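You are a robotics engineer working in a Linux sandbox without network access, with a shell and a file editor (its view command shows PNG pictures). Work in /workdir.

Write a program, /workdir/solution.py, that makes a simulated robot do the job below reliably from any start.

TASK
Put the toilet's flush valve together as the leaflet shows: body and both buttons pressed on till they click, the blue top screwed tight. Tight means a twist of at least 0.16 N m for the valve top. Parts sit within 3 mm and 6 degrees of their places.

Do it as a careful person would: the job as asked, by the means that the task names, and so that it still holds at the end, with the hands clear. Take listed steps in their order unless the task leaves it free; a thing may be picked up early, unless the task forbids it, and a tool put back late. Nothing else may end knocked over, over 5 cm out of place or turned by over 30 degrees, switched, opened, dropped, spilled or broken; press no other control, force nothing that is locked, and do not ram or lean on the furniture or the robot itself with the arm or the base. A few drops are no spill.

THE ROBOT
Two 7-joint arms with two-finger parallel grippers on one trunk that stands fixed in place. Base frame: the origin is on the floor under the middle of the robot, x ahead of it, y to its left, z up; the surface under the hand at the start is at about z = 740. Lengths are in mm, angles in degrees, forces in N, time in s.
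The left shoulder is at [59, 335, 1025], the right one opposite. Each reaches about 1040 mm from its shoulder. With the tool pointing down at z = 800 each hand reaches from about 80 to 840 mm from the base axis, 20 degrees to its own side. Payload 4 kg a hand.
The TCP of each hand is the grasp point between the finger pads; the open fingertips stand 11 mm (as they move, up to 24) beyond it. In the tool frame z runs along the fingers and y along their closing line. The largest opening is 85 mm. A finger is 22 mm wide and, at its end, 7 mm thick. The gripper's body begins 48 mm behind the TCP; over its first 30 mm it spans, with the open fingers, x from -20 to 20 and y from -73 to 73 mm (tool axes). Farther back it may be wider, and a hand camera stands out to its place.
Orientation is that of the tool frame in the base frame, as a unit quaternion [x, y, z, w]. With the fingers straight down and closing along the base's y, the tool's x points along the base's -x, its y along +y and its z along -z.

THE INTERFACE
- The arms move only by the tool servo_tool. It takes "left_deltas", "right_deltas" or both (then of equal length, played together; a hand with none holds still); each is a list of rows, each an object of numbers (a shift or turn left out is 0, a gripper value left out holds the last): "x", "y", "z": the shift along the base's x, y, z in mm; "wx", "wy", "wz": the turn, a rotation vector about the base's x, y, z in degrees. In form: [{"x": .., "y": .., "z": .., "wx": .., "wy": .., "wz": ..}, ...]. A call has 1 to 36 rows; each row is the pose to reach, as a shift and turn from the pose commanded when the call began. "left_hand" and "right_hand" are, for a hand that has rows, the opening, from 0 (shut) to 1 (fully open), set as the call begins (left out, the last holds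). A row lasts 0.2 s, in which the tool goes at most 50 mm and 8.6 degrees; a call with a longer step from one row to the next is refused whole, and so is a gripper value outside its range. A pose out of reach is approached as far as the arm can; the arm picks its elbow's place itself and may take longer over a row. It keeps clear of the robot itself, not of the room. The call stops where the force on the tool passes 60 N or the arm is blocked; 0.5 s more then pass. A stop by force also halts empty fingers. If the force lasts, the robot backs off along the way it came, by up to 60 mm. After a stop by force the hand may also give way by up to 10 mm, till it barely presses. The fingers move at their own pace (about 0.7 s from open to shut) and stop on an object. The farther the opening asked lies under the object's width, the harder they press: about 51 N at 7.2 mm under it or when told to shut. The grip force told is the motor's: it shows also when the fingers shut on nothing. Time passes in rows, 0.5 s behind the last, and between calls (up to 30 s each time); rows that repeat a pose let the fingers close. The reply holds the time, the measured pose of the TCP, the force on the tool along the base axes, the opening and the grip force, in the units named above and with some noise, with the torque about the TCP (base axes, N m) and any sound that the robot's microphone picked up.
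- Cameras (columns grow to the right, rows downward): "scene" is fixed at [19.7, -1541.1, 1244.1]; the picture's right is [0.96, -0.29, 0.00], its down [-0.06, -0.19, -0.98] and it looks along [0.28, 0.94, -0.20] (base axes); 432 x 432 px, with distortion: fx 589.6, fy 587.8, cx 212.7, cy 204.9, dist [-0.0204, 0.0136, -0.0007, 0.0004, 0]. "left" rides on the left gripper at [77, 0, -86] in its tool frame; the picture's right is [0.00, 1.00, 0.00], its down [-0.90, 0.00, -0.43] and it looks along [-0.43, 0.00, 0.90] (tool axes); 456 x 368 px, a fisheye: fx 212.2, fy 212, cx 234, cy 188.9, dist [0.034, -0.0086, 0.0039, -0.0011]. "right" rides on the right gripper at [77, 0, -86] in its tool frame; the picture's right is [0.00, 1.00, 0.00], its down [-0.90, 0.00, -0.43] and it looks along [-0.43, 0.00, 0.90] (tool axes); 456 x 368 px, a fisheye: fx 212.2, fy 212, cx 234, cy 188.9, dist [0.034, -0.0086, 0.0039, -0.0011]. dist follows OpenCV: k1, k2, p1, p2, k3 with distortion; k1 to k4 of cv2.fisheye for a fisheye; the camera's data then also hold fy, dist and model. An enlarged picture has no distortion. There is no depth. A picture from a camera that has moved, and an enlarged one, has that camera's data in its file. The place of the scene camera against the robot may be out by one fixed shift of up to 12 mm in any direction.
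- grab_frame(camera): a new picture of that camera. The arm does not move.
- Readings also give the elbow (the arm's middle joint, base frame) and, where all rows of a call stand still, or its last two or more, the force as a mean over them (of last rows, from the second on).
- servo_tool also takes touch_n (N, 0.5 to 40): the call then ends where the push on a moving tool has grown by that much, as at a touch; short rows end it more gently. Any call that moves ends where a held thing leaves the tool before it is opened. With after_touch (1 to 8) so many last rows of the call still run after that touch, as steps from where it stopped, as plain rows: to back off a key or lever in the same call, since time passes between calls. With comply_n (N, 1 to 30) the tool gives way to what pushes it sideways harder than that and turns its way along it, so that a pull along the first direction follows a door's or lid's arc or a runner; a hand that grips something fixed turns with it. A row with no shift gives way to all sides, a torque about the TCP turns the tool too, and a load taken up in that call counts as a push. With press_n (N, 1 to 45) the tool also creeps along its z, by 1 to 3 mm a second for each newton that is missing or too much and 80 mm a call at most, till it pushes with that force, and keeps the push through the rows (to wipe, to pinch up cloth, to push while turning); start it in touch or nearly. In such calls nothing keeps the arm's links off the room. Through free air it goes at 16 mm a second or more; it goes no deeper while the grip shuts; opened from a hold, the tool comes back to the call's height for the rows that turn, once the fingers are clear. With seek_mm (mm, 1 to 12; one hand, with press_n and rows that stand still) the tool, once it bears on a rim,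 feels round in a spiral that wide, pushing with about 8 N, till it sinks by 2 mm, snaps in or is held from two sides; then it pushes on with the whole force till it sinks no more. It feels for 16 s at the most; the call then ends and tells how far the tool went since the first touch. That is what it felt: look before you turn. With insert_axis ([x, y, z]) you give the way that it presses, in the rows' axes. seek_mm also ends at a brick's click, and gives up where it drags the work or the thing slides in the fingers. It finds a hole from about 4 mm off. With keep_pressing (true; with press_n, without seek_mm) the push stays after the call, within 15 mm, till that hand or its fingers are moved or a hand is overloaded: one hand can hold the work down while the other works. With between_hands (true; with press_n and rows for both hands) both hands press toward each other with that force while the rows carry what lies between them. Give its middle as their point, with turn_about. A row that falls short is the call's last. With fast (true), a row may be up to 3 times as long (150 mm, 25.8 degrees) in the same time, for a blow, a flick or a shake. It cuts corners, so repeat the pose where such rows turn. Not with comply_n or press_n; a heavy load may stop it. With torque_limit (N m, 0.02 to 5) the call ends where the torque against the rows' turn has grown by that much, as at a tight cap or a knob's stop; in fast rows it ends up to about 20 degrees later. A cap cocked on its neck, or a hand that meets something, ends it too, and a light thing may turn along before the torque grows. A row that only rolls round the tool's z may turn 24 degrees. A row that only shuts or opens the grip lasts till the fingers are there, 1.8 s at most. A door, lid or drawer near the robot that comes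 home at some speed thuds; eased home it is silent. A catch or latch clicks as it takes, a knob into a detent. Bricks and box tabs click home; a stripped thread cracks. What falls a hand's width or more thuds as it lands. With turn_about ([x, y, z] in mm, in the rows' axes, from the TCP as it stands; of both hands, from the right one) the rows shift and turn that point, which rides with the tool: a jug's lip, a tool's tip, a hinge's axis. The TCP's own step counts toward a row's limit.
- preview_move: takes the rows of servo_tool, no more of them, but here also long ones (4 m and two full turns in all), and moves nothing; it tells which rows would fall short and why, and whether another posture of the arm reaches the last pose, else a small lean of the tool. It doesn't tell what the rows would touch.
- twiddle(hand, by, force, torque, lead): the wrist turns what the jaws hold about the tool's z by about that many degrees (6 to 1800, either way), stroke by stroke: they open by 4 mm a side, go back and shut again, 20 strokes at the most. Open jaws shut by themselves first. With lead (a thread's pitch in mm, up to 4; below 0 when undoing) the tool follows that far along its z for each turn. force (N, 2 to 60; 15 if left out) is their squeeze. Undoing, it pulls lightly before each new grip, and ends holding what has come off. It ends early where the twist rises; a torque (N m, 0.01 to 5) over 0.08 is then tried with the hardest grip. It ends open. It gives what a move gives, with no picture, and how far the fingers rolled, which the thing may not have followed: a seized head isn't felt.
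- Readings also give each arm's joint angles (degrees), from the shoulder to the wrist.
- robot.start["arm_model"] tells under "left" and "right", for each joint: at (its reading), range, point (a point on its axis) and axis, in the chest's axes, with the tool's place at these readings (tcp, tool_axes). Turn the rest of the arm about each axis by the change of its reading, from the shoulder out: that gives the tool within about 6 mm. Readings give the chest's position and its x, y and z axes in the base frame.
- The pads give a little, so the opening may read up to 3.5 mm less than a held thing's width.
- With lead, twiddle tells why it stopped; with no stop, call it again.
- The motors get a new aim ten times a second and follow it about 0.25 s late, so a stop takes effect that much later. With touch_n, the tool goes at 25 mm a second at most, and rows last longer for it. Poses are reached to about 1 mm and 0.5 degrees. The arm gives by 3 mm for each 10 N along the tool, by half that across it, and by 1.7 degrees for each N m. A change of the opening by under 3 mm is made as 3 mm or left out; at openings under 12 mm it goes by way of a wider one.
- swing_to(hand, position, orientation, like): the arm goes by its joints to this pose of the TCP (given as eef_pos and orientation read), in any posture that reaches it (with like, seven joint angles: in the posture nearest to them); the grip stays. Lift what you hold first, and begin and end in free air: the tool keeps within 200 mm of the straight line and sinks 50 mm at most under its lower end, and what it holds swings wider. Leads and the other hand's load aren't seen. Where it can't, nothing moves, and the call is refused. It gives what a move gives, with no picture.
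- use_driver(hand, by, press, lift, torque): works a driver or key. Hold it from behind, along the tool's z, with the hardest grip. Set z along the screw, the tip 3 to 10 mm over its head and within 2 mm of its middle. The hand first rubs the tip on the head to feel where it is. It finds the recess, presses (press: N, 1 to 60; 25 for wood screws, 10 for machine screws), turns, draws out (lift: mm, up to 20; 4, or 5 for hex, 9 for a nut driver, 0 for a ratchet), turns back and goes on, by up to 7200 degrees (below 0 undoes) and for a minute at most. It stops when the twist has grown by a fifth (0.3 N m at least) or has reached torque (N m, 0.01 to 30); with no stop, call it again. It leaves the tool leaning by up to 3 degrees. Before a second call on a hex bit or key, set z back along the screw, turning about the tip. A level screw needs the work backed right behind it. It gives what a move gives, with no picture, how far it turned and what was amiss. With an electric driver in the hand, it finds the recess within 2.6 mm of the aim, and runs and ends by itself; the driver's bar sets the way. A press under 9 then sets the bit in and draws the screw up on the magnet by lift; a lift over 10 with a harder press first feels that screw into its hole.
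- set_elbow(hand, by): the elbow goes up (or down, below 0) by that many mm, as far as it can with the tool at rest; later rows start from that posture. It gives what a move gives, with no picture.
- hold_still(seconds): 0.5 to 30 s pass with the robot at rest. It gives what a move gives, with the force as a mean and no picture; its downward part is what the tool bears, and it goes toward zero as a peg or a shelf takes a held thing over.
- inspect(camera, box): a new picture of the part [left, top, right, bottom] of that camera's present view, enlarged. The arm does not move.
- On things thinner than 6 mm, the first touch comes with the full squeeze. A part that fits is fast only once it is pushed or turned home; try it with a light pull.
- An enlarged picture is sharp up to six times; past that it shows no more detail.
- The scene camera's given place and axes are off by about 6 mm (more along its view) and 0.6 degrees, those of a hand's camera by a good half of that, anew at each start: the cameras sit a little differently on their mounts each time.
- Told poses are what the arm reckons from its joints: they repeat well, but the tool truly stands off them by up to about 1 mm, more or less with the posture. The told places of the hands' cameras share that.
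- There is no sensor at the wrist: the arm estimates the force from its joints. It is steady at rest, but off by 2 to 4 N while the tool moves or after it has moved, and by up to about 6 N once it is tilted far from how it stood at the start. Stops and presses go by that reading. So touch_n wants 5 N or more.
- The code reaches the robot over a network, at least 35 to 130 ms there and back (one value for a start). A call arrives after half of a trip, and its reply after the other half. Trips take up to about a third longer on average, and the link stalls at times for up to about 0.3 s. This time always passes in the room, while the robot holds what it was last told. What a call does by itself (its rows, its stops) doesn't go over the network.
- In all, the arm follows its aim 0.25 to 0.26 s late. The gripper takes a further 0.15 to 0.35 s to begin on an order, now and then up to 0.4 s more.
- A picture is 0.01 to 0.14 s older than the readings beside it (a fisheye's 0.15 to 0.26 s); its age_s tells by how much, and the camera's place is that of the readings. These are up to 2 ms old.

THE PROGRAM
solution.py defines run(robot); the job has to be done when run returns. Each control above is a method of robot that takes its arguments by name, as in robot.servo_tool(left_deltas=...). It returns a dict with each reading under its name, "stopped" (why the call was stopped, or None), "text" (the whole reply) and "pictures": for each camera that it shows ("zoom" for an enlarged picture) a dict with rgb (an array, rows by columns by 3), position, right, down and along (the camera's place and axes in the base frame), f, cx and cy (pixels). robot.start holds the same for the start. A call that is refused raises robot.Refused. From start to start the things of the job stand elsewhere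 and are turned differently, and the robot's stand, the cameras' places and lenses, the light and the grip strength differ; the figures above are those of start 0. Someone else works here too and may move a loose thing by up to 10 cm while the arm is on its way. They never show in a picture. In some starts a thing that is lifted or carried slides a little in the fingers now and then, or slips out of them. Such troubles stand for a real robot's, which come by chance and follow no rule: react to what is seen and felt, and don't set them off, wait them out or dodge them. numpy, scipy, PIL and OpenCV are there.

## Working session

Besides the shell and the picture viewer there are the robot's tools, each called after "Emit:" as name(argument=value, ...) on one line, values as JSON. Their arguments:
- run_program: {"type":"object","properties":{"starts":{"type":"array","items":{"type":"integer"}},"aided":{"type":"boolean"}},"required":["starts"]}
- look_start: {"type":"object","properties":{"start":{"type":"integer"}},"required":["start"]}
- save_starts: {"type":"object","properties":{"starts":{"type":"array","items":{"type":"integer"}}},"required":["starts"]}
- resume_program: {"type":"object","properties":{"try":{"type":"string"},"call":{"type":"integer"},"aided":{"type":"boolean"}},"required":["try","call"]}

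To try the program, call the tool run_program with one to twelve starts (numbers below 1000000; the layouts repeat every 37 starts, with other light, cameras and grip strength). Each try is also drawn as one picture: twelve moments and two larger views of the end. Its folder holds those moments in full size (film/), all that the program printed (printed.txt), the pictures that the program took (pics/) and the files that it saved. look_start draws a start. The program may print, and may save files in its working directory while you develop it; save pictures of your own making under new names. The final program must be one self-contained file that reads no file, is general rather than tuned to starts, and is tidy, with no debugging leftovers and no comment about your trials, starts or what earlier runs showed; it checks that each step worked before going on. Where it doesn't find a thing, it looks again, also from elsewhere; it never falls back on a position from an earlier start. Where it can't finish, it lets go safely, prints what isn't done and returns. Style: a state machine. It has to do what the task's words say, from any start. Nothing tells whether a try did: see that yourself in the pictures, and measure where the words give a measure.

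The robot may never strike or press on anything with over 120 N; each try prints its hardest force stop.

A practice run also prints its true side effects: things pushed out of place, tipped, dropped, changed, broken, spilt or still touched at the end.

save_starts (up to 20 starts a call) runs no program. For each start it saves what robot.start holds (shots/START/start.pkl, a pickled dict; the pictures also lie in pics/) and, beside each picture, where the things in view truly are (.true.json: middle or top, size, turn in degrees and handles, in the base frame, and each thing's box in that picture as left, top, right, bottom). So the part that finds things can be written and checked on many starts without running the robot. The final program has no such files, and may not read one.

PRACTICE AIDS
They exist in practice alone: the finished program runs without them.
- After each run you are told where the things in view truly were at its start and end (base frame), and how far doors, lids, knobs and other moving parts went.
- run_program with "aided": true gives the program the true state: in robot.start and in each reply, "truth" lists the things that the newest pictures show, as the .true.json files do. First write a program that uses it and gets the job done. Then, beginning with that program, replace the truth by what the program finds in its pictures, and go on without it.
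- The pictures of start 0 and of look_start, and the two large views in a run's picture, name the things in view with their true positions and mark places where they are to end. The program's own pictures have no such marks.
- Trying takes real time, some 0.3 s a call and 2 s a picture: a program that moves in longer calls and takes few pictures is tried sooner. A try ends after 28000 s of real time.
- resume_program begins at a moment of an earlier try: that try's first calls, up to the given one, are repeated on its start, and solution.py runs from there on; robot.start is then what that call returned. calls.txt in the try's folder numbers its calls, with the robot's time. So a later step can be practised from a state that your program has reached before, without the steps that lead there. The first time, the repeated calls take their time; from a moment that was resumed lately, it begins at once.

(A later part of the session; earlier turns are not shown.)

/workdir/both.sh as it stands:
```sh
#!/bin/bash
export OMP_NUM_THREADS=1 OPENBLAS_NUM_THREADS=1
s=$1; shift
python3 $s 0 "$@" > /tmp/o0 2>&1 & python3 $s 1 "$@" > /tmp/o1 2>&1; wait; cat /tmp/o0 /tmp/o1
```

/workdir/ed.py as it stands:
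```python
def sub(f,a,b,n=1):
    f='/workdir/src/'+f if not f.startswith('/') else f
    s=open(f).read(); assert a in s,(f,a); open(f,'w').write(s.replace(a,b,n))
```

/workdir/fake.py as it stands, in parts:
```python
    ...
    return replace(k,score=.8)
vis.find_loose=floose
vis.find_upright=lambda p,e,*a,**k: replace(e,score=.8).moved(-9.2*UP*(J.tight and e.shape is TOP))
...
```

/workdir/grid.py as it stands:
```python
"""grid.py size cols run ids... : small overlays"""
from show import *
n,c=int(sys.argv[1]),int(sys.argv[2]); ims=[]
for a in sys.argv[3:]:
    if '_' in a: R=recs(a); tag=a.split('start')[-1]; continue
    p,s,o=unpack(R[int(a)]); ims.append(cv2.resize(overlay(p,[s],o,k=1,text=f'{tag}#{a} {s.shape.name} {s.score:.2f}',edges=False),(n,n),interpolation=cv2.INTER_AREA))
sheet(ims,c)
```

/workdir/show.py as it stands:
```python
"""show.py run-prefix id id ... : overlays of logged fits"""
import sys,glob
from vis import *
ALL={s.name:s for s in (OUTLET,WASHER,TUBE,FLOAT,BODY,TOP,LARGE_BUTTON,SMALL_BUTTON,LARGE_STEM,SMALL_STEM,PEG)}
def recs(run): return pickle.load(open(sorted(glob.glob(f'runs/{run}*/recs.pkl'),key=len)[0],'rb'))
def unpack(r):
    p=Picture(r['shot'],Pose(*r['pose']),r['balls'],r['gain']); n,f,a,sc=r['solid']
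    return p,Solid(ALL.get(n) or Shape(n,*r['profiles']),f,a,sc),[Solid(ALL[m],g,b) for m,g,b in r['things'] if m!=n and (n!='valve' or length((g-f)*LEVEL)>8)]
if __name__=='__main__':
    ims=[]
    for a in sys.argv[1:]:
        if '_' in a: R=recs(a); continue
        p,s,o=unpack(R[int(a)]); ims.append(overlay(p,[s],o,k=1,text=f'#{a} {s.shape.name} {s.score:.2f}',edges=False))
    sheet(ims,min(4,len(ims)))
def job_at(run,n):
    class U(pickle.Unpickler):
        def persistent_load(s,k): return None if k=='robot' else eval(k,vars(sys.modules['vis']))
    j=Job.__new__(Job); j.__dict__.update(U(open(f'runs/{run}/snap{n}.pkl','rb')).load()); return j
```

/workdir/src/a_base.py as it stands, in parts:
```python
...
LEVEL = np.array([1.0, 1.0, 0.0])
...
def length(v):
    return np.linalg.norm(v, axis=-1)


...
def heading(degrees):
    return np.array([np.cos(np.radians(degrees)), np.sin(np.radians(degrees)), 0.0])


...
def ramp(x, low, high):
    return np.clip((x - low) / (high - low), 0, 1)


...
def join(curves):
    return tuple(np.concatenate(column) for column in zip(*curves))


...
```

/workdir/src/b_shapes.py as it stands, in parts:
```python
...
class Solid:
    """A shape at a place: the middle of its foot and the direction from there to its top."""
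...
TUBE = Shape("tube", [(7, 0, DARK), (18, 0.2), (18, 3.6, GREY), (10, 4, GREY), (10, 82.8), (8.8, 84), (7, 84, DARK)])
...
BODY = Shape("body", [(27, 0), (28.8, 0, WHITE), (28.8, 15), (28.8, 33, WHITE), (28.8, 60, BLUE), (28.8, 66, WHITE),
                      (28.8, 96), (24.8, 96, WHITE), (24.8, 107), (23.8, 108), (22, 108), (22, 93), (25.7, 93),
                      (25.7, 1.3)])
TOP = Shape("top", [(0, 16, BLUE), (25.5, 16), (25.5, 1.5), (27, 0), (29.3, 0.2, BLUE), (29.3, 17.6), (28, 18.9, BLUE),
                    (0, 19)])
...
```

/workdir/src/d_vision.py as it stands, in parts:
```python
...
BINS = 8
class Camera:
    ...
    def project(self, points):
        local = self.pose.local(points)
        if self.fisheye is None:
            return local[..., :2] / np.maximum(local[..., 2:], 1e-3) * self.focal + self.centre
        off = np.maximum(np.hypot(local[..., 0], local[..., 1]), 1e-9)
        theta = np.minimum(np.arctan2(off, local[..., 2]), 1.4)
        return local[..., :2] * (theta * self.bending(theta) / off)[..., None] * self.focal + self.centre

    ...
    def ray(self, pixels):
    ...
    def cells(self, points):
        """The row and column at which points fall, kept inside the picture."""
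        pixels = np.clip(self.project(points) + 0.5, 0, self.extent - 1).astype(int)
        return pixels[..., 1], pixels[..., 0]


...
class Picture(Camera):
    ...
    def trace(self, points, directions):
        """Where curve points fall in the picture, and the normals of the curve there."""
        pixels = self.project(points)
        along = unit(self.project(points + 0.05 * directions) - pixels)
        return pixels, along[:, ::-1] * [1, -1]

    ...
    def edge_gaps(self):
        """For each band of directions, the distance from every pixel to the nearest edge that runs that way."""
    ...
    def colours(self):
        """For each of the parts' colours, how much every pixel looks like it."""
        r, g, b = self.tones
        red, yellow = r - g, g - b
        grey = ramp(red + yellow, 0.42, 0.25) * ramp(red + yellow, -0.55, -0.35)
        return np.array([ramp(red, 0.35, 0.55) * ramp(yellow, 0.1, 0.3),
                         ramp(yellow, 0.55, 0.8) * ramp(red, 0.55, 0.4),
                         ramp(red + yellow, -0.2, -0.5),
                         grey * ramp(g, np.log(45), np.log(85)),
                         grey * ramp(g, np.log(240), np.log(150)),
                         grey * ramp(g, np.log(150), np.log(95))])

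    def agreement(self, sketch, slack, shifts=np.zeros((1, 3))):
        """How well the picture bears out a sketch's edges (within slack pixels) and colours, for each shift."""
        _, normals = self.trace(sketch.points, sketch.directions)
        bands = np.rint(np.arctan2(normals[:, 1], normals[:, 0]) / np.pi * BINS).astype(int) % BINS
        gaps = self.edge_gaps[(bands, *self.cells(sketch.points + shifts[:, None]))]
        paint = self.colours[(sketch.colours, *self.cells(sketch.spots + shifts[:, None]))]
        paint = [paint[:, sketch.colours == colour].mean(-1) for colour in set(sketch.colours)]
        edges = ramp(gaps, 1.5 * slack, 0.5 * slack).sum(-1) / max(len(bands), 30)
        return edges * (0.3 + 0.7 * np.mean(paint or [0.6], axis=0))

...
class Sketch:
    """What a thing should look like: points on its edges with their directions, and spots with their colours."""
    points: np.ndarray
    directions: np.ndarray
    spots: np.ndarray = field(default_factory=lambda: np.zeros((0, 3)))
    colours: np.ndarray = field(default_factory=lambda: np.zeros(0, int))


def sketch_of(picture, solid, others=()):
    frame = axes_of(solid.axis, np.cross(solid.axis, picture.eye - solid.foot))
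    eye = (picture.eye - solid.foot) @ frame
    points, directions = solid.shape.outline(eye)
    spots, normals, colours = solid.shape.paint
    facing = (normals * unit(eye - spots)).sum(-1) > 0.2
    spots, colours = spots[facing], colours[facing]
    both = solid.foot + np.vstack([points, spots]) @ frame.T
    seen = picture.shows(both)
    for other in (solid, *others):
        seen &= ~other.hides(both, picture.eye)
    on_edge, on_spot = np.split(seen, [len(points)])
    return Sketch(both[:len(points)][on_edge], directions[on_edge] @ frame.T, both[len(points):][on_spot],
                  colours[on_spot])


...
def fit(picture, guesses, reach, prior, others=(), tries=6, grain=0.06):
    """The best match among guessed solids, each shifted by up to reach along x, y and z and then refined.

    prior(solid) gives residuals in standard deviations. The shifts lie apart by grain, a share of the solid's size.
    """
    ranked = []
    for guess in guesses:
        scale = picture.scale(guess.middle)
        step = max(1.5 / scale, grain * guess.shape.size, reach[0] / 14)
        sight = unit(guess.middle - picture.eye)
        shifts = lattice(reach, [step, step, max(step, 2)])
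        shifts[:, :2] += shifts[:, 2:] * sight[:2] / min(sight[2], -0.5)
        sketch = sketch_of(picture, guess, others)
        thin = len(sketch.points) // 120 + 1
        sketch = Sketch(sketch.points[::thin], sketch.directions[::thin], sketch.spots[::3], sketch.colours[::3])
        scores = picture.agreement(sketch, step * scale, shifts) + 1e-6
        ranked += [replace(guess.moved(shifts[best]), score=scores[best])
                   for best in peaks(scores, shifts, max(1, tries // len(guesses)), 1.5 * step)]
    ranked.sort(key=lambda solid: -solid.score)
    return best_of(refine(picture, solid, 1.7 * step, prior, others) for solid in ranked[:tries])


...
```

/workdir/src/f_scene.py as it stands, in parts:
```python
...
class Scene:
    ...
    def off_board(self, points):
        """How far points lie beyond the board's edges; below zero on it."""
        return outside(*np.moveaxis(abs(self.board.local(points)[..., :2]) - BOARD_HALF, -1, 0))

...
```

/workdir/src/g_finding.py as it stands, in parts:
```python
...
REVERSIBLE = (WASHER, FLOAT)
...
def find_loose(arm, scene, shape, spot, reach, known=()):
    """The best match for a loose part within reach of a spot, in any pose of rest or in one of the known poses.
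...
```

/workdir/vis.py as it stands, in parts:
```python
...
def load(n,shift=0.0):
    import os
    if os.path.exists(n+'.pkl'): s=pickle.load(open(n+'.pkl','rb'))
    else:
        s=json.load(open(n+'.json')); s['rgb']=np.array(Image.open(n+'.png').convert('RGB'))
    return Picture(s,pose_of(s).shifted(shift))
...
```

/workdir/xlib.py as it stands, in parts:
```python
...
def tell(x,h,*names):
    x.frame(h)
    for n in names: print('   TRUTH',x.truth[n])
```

View /workdir/m.png

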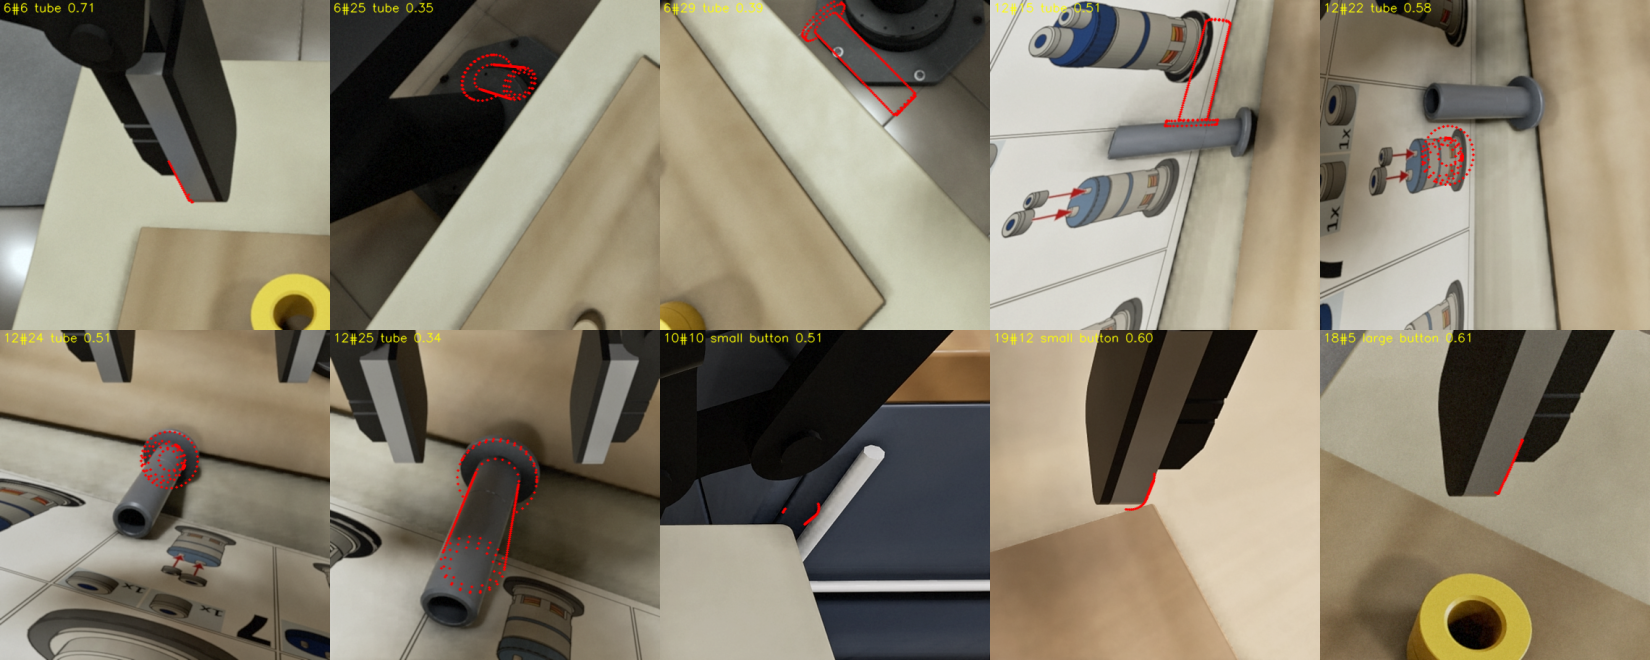

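```bash
cd /workdir && cat > ds.py <<'E'
from show import *
def dataset(pat='runs/02[0-9]_*'):
    for d in sorted(glob.glob(pat+'/recs.pkl')):
        for i,r in enumerate(pickle.load(open(d,'rb'))):
            if r['fn']=='find_loose' and r['truth']:
                n,f,a,sc=r['solid']; s=Solid(ALL[n],f,a); e=length(s.middle+(5*a if n=='top' else 0)-r['truth']['centre'])
                dt=abs(s.tilt-r['truth']['tilt']); dt=min(dt,abs(180-s.tilt-r['truth']['tilt'])) if s.shape in REVERSIBLE else dt
                yield d.split('/')[1].replace('_start','/')[1:]+f'#{i}',r,(1 if e<6 and dt<10 else 0 if e>25 else -1)
E
cat > t5.py <<'E'
from ds import *
import vis
rows=[]
for tag,r,lab in dataset():
    if lab<0 or (lab==0 and r['solid'][3]<.2): continue
    p,s,o=unpack(r); o=[x for x in o if length(x.middle-s.middle)<160 and length(x.middle-s.middle)>10]
    k=sketch_of(p,s,o); sh=p.shows; p.shows=lambda q:np.ones(len(q),bool); full=sketch_of(p,s,o); del p.shows
    if len(k.points)<3: continue
    px,nr=p.trace(k.points,k.directions); w=length(p.project(k.points+.05*k.directions)-px)
    b=np.rint(np.arctan2(nr[:,1],nr[:,0])/np.pi*BINS).astype(int)%BINS
    def m(d): q=np.clip(px+d+.5,0,p.extent-1).astype(int); return ramp(p.edge_gaps[b,q[:,1],q[:,0]],2.25,.75)
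    tot=np.bincount(b,w,BINS); wb=w/np.sqrt(tot[b]); wb/=wb.sum(); w/=w.sum()
    hit=m(0); ch=np.mean([m(R*heading(a)[:2]) for R in (5,9) for a in range(0,360,45)],0)
    paint=p.colours[(k.colours,*p.cells(k.spots))]; col=np.mean([paint[k.colours==c].mean() for c in set(k.colours)] or [.6])
    rows.append((tag,s.shape.name,lab,s.score,len(k.points)/len(full.points),hit.mean(),hit@w,hit@wb,ch@wb,col))
pickle.dump(rows,open('rows.pkl','wb'))
E
python3 t5.py; cat > t6.py <<'E'
import pickle,numpy as np
rows=pickle.load(open('rows.pkl','rb')); lab=np.array([r[2] for r in rows]); old,vis,h0,hw,hb,ch,col=np.array([r[3:] for r in rows]).T; nm=np.array([r[1] for r in rows])
V=np.clip(vis/.7,0,1); C=.3+.7*col
for t,s in dict(old=old,vis=h0*V*C,w=hw*V*C,band=hb*V*C,chance=(hb-ch)/(1-ch)*V*C,ch2=(hb-ch)*V*C).items():
    print(t.ljust(7),' | '.join(f"{n[:3]} {np.sort(s[(nm==n)&(lab==1)])[:2].round(2).tolist()} {np.sort(s[(nm==n)&(lab==0)])[::-1][:2].round(2).tolist()}".replace(', ',',').replace('0.','.') for n in ('tube','small button','large button','body','top','outlet')))
print(lab.sum(),len(lab)); s=(hb-ch)/(1-ch)*V*C
for i in list(np.argsort(np.where(lab==1,s,9))[:6])+list(np.argsort(np.where(lab==0,-s,9))[:8]): print(rows[i][:3],np.round(rows[i][3:],2),s[i].round(2))
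E
python3 t6.py
```

```text
old     tub [.22,.28] [.71,.62] | sma [.24,.29] [.6,.58] | lar [.2,.37] [.61,.58] | bod [.57,.61] [.51,.49] | top [.59,.62] [] | out [.4,.49] [.28,.27]
vis     tub [.4,.5] [.61,.58] | sma [.29,.29] [.49,.46] | lar [.2,.51] [.58,.43] | bod [.58,.62] [.43,.43] | top [.6,.63] [] | out [.41,.49] [.31,.24]
w       tub [.39,.42] [.52,.45] | sma [.31,.32] [.55,.47] | lar [.21,.59] [.57,.42] | bod [.56,.59] [.31,.3] | top [.62,.65] [] | out [.41,.5] [.31,.23]
band    tub [.38,.38] [.44,.41] | sma [.27,.31] [.48,.43] | lar [.21,.59] [.52,.39] | bod [.56,.59] [.3,.29] | top [.62,.65] [] | out [.41,.49] [.31,.19]
chance  tub [.13,.23] [.32,.27] | sma [.16,.25] [.37,.37] | lar [.16,.49] [.47,.3] | bod [.47,.48] [.19,.19] | top [.53,.56] [] | out [.33,.38] [.21,.13]
ch2     tub [.09,.16] [.27,.23] | sma [.13,.19] [.31,.3] | lar [.13,.38] [.38,.23] | bod [.32,.32] [.15,.15] | top [.39,.4] [] | out [.25,.29] [.17,.12]
198 471
('21/16#30', 'tube', 1) [0.58 1.   0.46 0.44 0.44 0.34 0.82] 0.13
('20/4#72', 'small button', 1) [0.29 1.   0.4  0.45 0.38 0.2  0.6 ] 0.16
('21/12#8', 'large button', 1) [0.2  1.   0.55 0.58 0.58 0.23 0.09] 0.16
('20/5#36', 'tube', 1) [0.22 1.   0.69 0.59 0.53 0.31 0.6 ] 0.23
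('20/4#12', 'small button', 1) [0.3  1.   0.53 0.54 0.54 0.2  0.4 ] 0.25
('20/4#61', 'small button', 1) [0.38 1.   0.52 0.55 0.54 0.27 0.6 ] 0.26
('21/18#94', 'large button', 0) [0.58 1.   0.8  0.8  0.72 0.19 0.6 ] 0.47
('21/19#110', 'small button', 0) [0.48 1.   0.67 0.76 0.67 0.32 0.6 ] 0.37
('21/10#94', 'small button', 0) [0.43 1.   0.64 0.66 0.6  0.19 0.6 ] 0.37
('21/10#89', 'small button', 0) [0.3  1.   0.57 0.57 0.56 0.13 0.6 ] 0.36
('21/10#78', 'small button', 0) [0.43 1.   0.61 0.62 0.6  0.22 0.6 ] 0.35
('21/10#60', 'small button', 0) [0.34 1.   0.56 0.53 0.53 0.11 0.6 ] 0.34
('21/16#16', 'small button', 0) [0.39 1.   0.57 0.59 0.57 0.2  0.6 ] 0.33
('21/6#64', 'tube', 0) [0.4  1.   0.43 0.46 0.42 0.14 0.95] 0.32
```

```bash
cd /workdir && python3 grid.py 300 6 021_start18 94 021_start19 110 021_start10 94 89 78 021_start16 16 021_start6 64 021_start16 30 020_start4 72 12 61 021_start12 8
```

```text
(no output)
```

View /workdir/m.png

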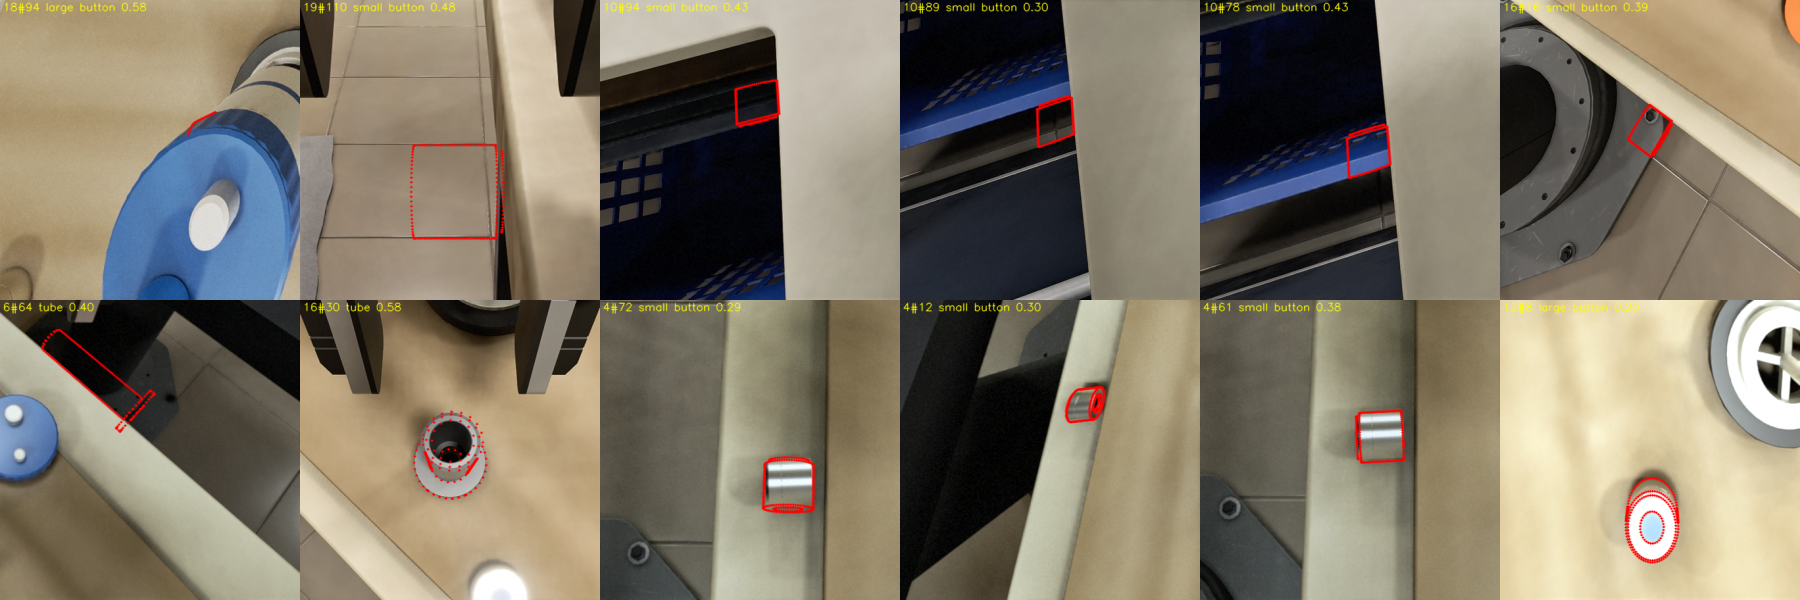

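```bash
cd /workdir && cat > bench.py <<'E'
"""bench.py k : refits all logged loose pictures"""
from ds import *
import os,vis
out=[]; SC={}
for n,(tag,r,lab) in enumerate(dataset()):
    run='0'+tag.split('#')[0].replace('/','_start')
    if n%2!=int(sys.argv[1]) or not os.path.exists(f'runs/{run}/snap0.pkl'): continue
    if run not in SC: SC[run]=job_at(run,0).scene
    sc=SC[run]; p,s,o=unpack(r); sh=s.shape; sc.things={x.shape:x for x in o}
    if lab==0 and n%6>1 and s.score<.33: continue
    v=p.ray(p.extent/2.); spot=p.eye+v*(748+min(sh.height/2,20)-p.eye[2])/v[2]; close=length(spot-p.eye)<230 and lab!=0
    if close: spot=p.eye+v*length(s.middle-p.eye)
    class A: zoom=lambda *a:p
    reach=12 if close else .8*sh.size+6; t0=time.time()
    f=find_loose(A(),sc,sh,spot,reach,[s] if close else []); t=r['truth']
    e=length(f.middle+(5*f.axis if sh is TOP else 0)-t['centre']); dt=abs(f.tilt-t['tilt'])
    there=length((spot-t['centre'])*LEVEL)<reach+(25 if sh in(TUBE,BODY) else 8)
    out.append((tag,sh.name,there,e<6 and dt<10,round(f.score,2),round(e),round(f.tilt),round(float(sc.off_board(f.middle))),time.time()-t0,lab))
pickle.dump(out,open(f'/tmp/b{sys.argv[1]}.pkl','wb'))
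E
cat > bsum.py <<'E'
import pickle,numpy as np
R=sum((pickle.load(open(f'/tmp/b{k}.pkl','rb')) for k in (0,1)),[])
for n in sorted({r[1] for r in R}):
    X=[r for r in R if r[1]==n]; T=sorted((r for r in X if r[3]),key=lambda r:r[4]); F=sorted((r for r in X if r[5]>25),key=lambda r:-r[4])
    print(n,len(T),'med',np.median([r[4] for r in T]),'low',[(r[0],r[4]) for r in T[:3]],'\n   junk',len(F),[(r[0],r[4],r[7]) for r in F[:4]],'\n   missed',[(r[0],*r[4:7]) for r in X if r[2] and not r[3]][:8])
print('s',np.mean([r[8] for r in R]).round(2))
E
python3 - <<'E'
from ed import sub
sub('d_vision.py','''        _, normals = self.trace(sketch.points, sketch.directions)
        bands = np.rint(np.arctan2(normals[:, 1], normals[:, 0]) / np.pi * BINS).astype(int) % BINS
        gaps = self.edge_gaps[(bands, *self.cells(sketch.points + shifts[:, None]))]
''','''        _, normals = self.trace(sketch.points, sketch.directions)
        bands = np.rint(np.arctan2(normals[:, 1], normals[:, 0]) / np.pi * BINS).astype(int) % BINS
        lengths = length(self.project(sketch.points + sketch.directions) - self.project(sketch.points)) + 1e-6
        weights = lengths / np.sqrt(np.bincount(bands, lengths)[bands])
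        gaps = self.edge_gaps[(bands, *self.cells(sketch.points + shifts[:, None]))]
''')
sub('d_vision.py',"        edges = ramp(gaps, 1.5 * slack, 0.5 * slack).sum(-1) / max(len(bands), 30)\n        return edges * (0.3",
"        edges = ramp(gaps, 1.5 * slack, 0.5 * slack) @ weights / (weights.sum() + 1e-6)\n        return sketch.fullness * edges * (0.3")
sub('d_vision.py','''        """How well the picture bears out a sketch's edges (within slack pixels) and colours, for each shift."""
''','''        """How well the picture bears out a sketch's edges (within slack pixels) and colours, for each shift.

        Edges count by their length in the picture, and for less where many of them run the same way.
        """
''')
sub('d_vision.py','''    """What a thing should look like: points on its edges with their directions, and spots with their colours."""
''','''    """What a thing should look like: points on its edges with their directions, and spots with their colours.

    Its fullness falls below one where too little of the thing is in view to tell.
    """
''')
sub('d_vision.py',"np.zeros(0, int))\n\n\ndef sketch_of","np.zeros(0, int))\n    fullness: float = 1.0\n\n\ndef sketch_of")
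sub('d_vision.py',"                  colours[on_spot])","                  colours[on_spot], min(on_edge.sum() / 120, 1))")
sub('d_vision.py',"        sketch = Sketch(sketch.points[::thin], sketch.directions[::thin], sketch.spots[::3], sketch.colours[::3])",
"        sketch = Sketch(sketch.points[::thin], sketch.directions[::thin], sketch.spots[::3], sketch.colours[::3],\n                        sketch.fullness)")
sub('d_vision.py',"ramp(red + yellow, -0.2, -0.5),","ramp(red + yellow, -0.1, -0.35),")
E
time ./both.sh bench.py; python3 bsum.py
```

```text
body 19 med 0.77 low [('21/18#35', np.float64(0.61)), ('20/5#55', np.float64(0.68)), ('20/3#14', np.float64(0.69))] 
   junk 18 [('21/16#66', np.float64(0.52), 91), ('21/16#71', np.float64(0.48), 79), ('21/16#73', np.float64(0.45), 91), ('21/16#67', np.float64(0.44), 92)] 
   missed [('20/5#60', np.float64(0.24), 5, 180), ('21/16#56', np.float64(0.25), 16, 180), ('20/5#59', np.float64(0.25), 8, 17)]
float 20 med 0.855 low [('21/18#0', np.float64(0.68)), ('20/5#0', np.float64(0.77)), ('21/12#0', np.float64(0.79))] 
   junk 0 [] 
   missed []
large button 20 med 0.755 low [('20/4#90', np.float64(0.61)), ('21/16#21', np.float64(0.63)), ('21/10#14', np.float64(0.67))] 
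   junk 30 [('21/12#10', np.float64(0.36), 72), ('21/18#73', np.float64(0.36), 8), ('21/18#75', np.float64(0.36), 30), ('21/18#87', np.float64(0.36), 20)] 
   missed [('21/12#8', np.float64(0.2), 7, 91)]
outlet 15 med 0.66 low [('21/12#2', np.float64(0.49)), ('20/5#4', np.float64(0.52)), ('20/38#2', np.float64(0.59))] 
   junk 1 [('21/16#4', np.float64(0.18), 157)] 
   missed []
small button 33 med 0.55 low [('21/10#101', np.float64(0.26)), ('20/4#72', np.float64(0.3)), ('20/4#74', np.float64(0.36))] 
   junk 73 [('21/19#110', np.float64(0.44), 41), ('21/10#78', np.float64(0.42), 115), ('21/16#16', np.float64(0.38), 23), ('21/19#111', np.float64(0.37), 44)] 
   missed [('20/3#8', np.float64(0.28), 4, 13), ('21/18#6', np.float64(0.22), 3, 90), ('21/7#17', np.float64(0.22), 12, 92), ('20/4#16', np.float64(0.53), 10, 88), ('21/18#13', np.float64(0.48), 4, 18)]
top 20 med 0.695 low [('20/38#39', np.float64(0.63)), ('21/19#41', np.float64(0.63)), ('21/16#20', np.float64(0.63))] 
   junk 3 [('21/16#3', np.float64(0.18), 0), ('21/19#2', np.float64(0.15), -38), ('21/19#3', np.float64(0.08), -11)] 
   missed []
tube 21 med 0.77 low [('21/12#24', np.float64(0.41)), ('21/16#30', np.float64(0.58)), ('20/5#36', np.float64(0.63))] 
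   junk 56 [('21/12#15', np.float64(0.51), 43), ('20/3#3', np.float64(0.4), 90), ('20/38#5', np.float64(0.33), 51), ('21/6#64', np.float64(0.31), 56)] 
   missed [('21/12#22', np.float64(0.6), 20, 96), ('21/12#26', np.float64(0.32), 17, 98), ('21/12#28', np.float64(0.38), 18, 93), ('21/12#30', np.float64(0.27), 60, 97), ('21/12#15', np.float64(0.51), 27, 94), ('21/12#23', np.float64(0.33), 24, 87), ('21/12#25', np.float64(0.32), 17, 99), ('21/12#27', np.float64(0.51), 17, 101)]
washer 29 med 0.88 low [('21/12#1', np.float64(0.49)), ('20/5#28', np.float64(0.73)), ('21/6#1', np.float64(0.77))] 
   junk 0 [] 
   missed []
s 0.95
real	3m3.253s
user	5m46.060s
sys	0m5.309s
```

```bash
cd /workdir && ls && wc -l src/*.py && cat build.sh ed.py
```

```text
bench.py
both.sh
bsum.py
build.sh
dbg.py
dev_log.py
dev_survey.py
ds.py
e1.py
e10.py
e2.py
e3.py
e4.py
e5.py
e6.py
e7.py
e8.py
e9.py
ed.py
fake.py
fits.pkl
float_fit.png
grid.py
k1.py
lb_fit.png
lg.py
m.png
m1.py
m2.png
m2.py
m3.png
meas.py
mk.sh
montage.py
mounts.pkl
obs.pkl
out_fit.png
pics
pr.sh
rows.pkl
runs
sb_fit.png
shots
show.py
solution.py
src
start0
surv.py
t1.py
t10.py
t11.py
t12.py
t13.py
t14.py
t2.py
t3.py
t4.py
t5.py
t6.py
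t7.py
t8.py
t9.py
top_fit.png
truth.py
tube_fit.png
two.sh
vis.py
wash_fit.png
why.py
xlib.py
  161 src/a_base.py
  141 src/b_shapes.py
   48 src/c_hand.py
  327 src/d_vision.py
  229 src/e_arm.py
  247 src/f_scene.py
  135 src/g_finding.py
  527 src/h_job.py
 1815 total
#!/bin/bash
# build.sh [dev file appended]
cd /workdir; cat src/[a-z]_*.py $1 > solution.py; python3 -c "import ast;ast.parse(open('solution.py').read())"
def sub(f,a,b,n=1):
    f='/workdir/src/'+f if not f.startswith('/') else f
    s=open(f).read(); assert a in s,(f,a); open(f,'w').write(s.replace(a,b,n))
```

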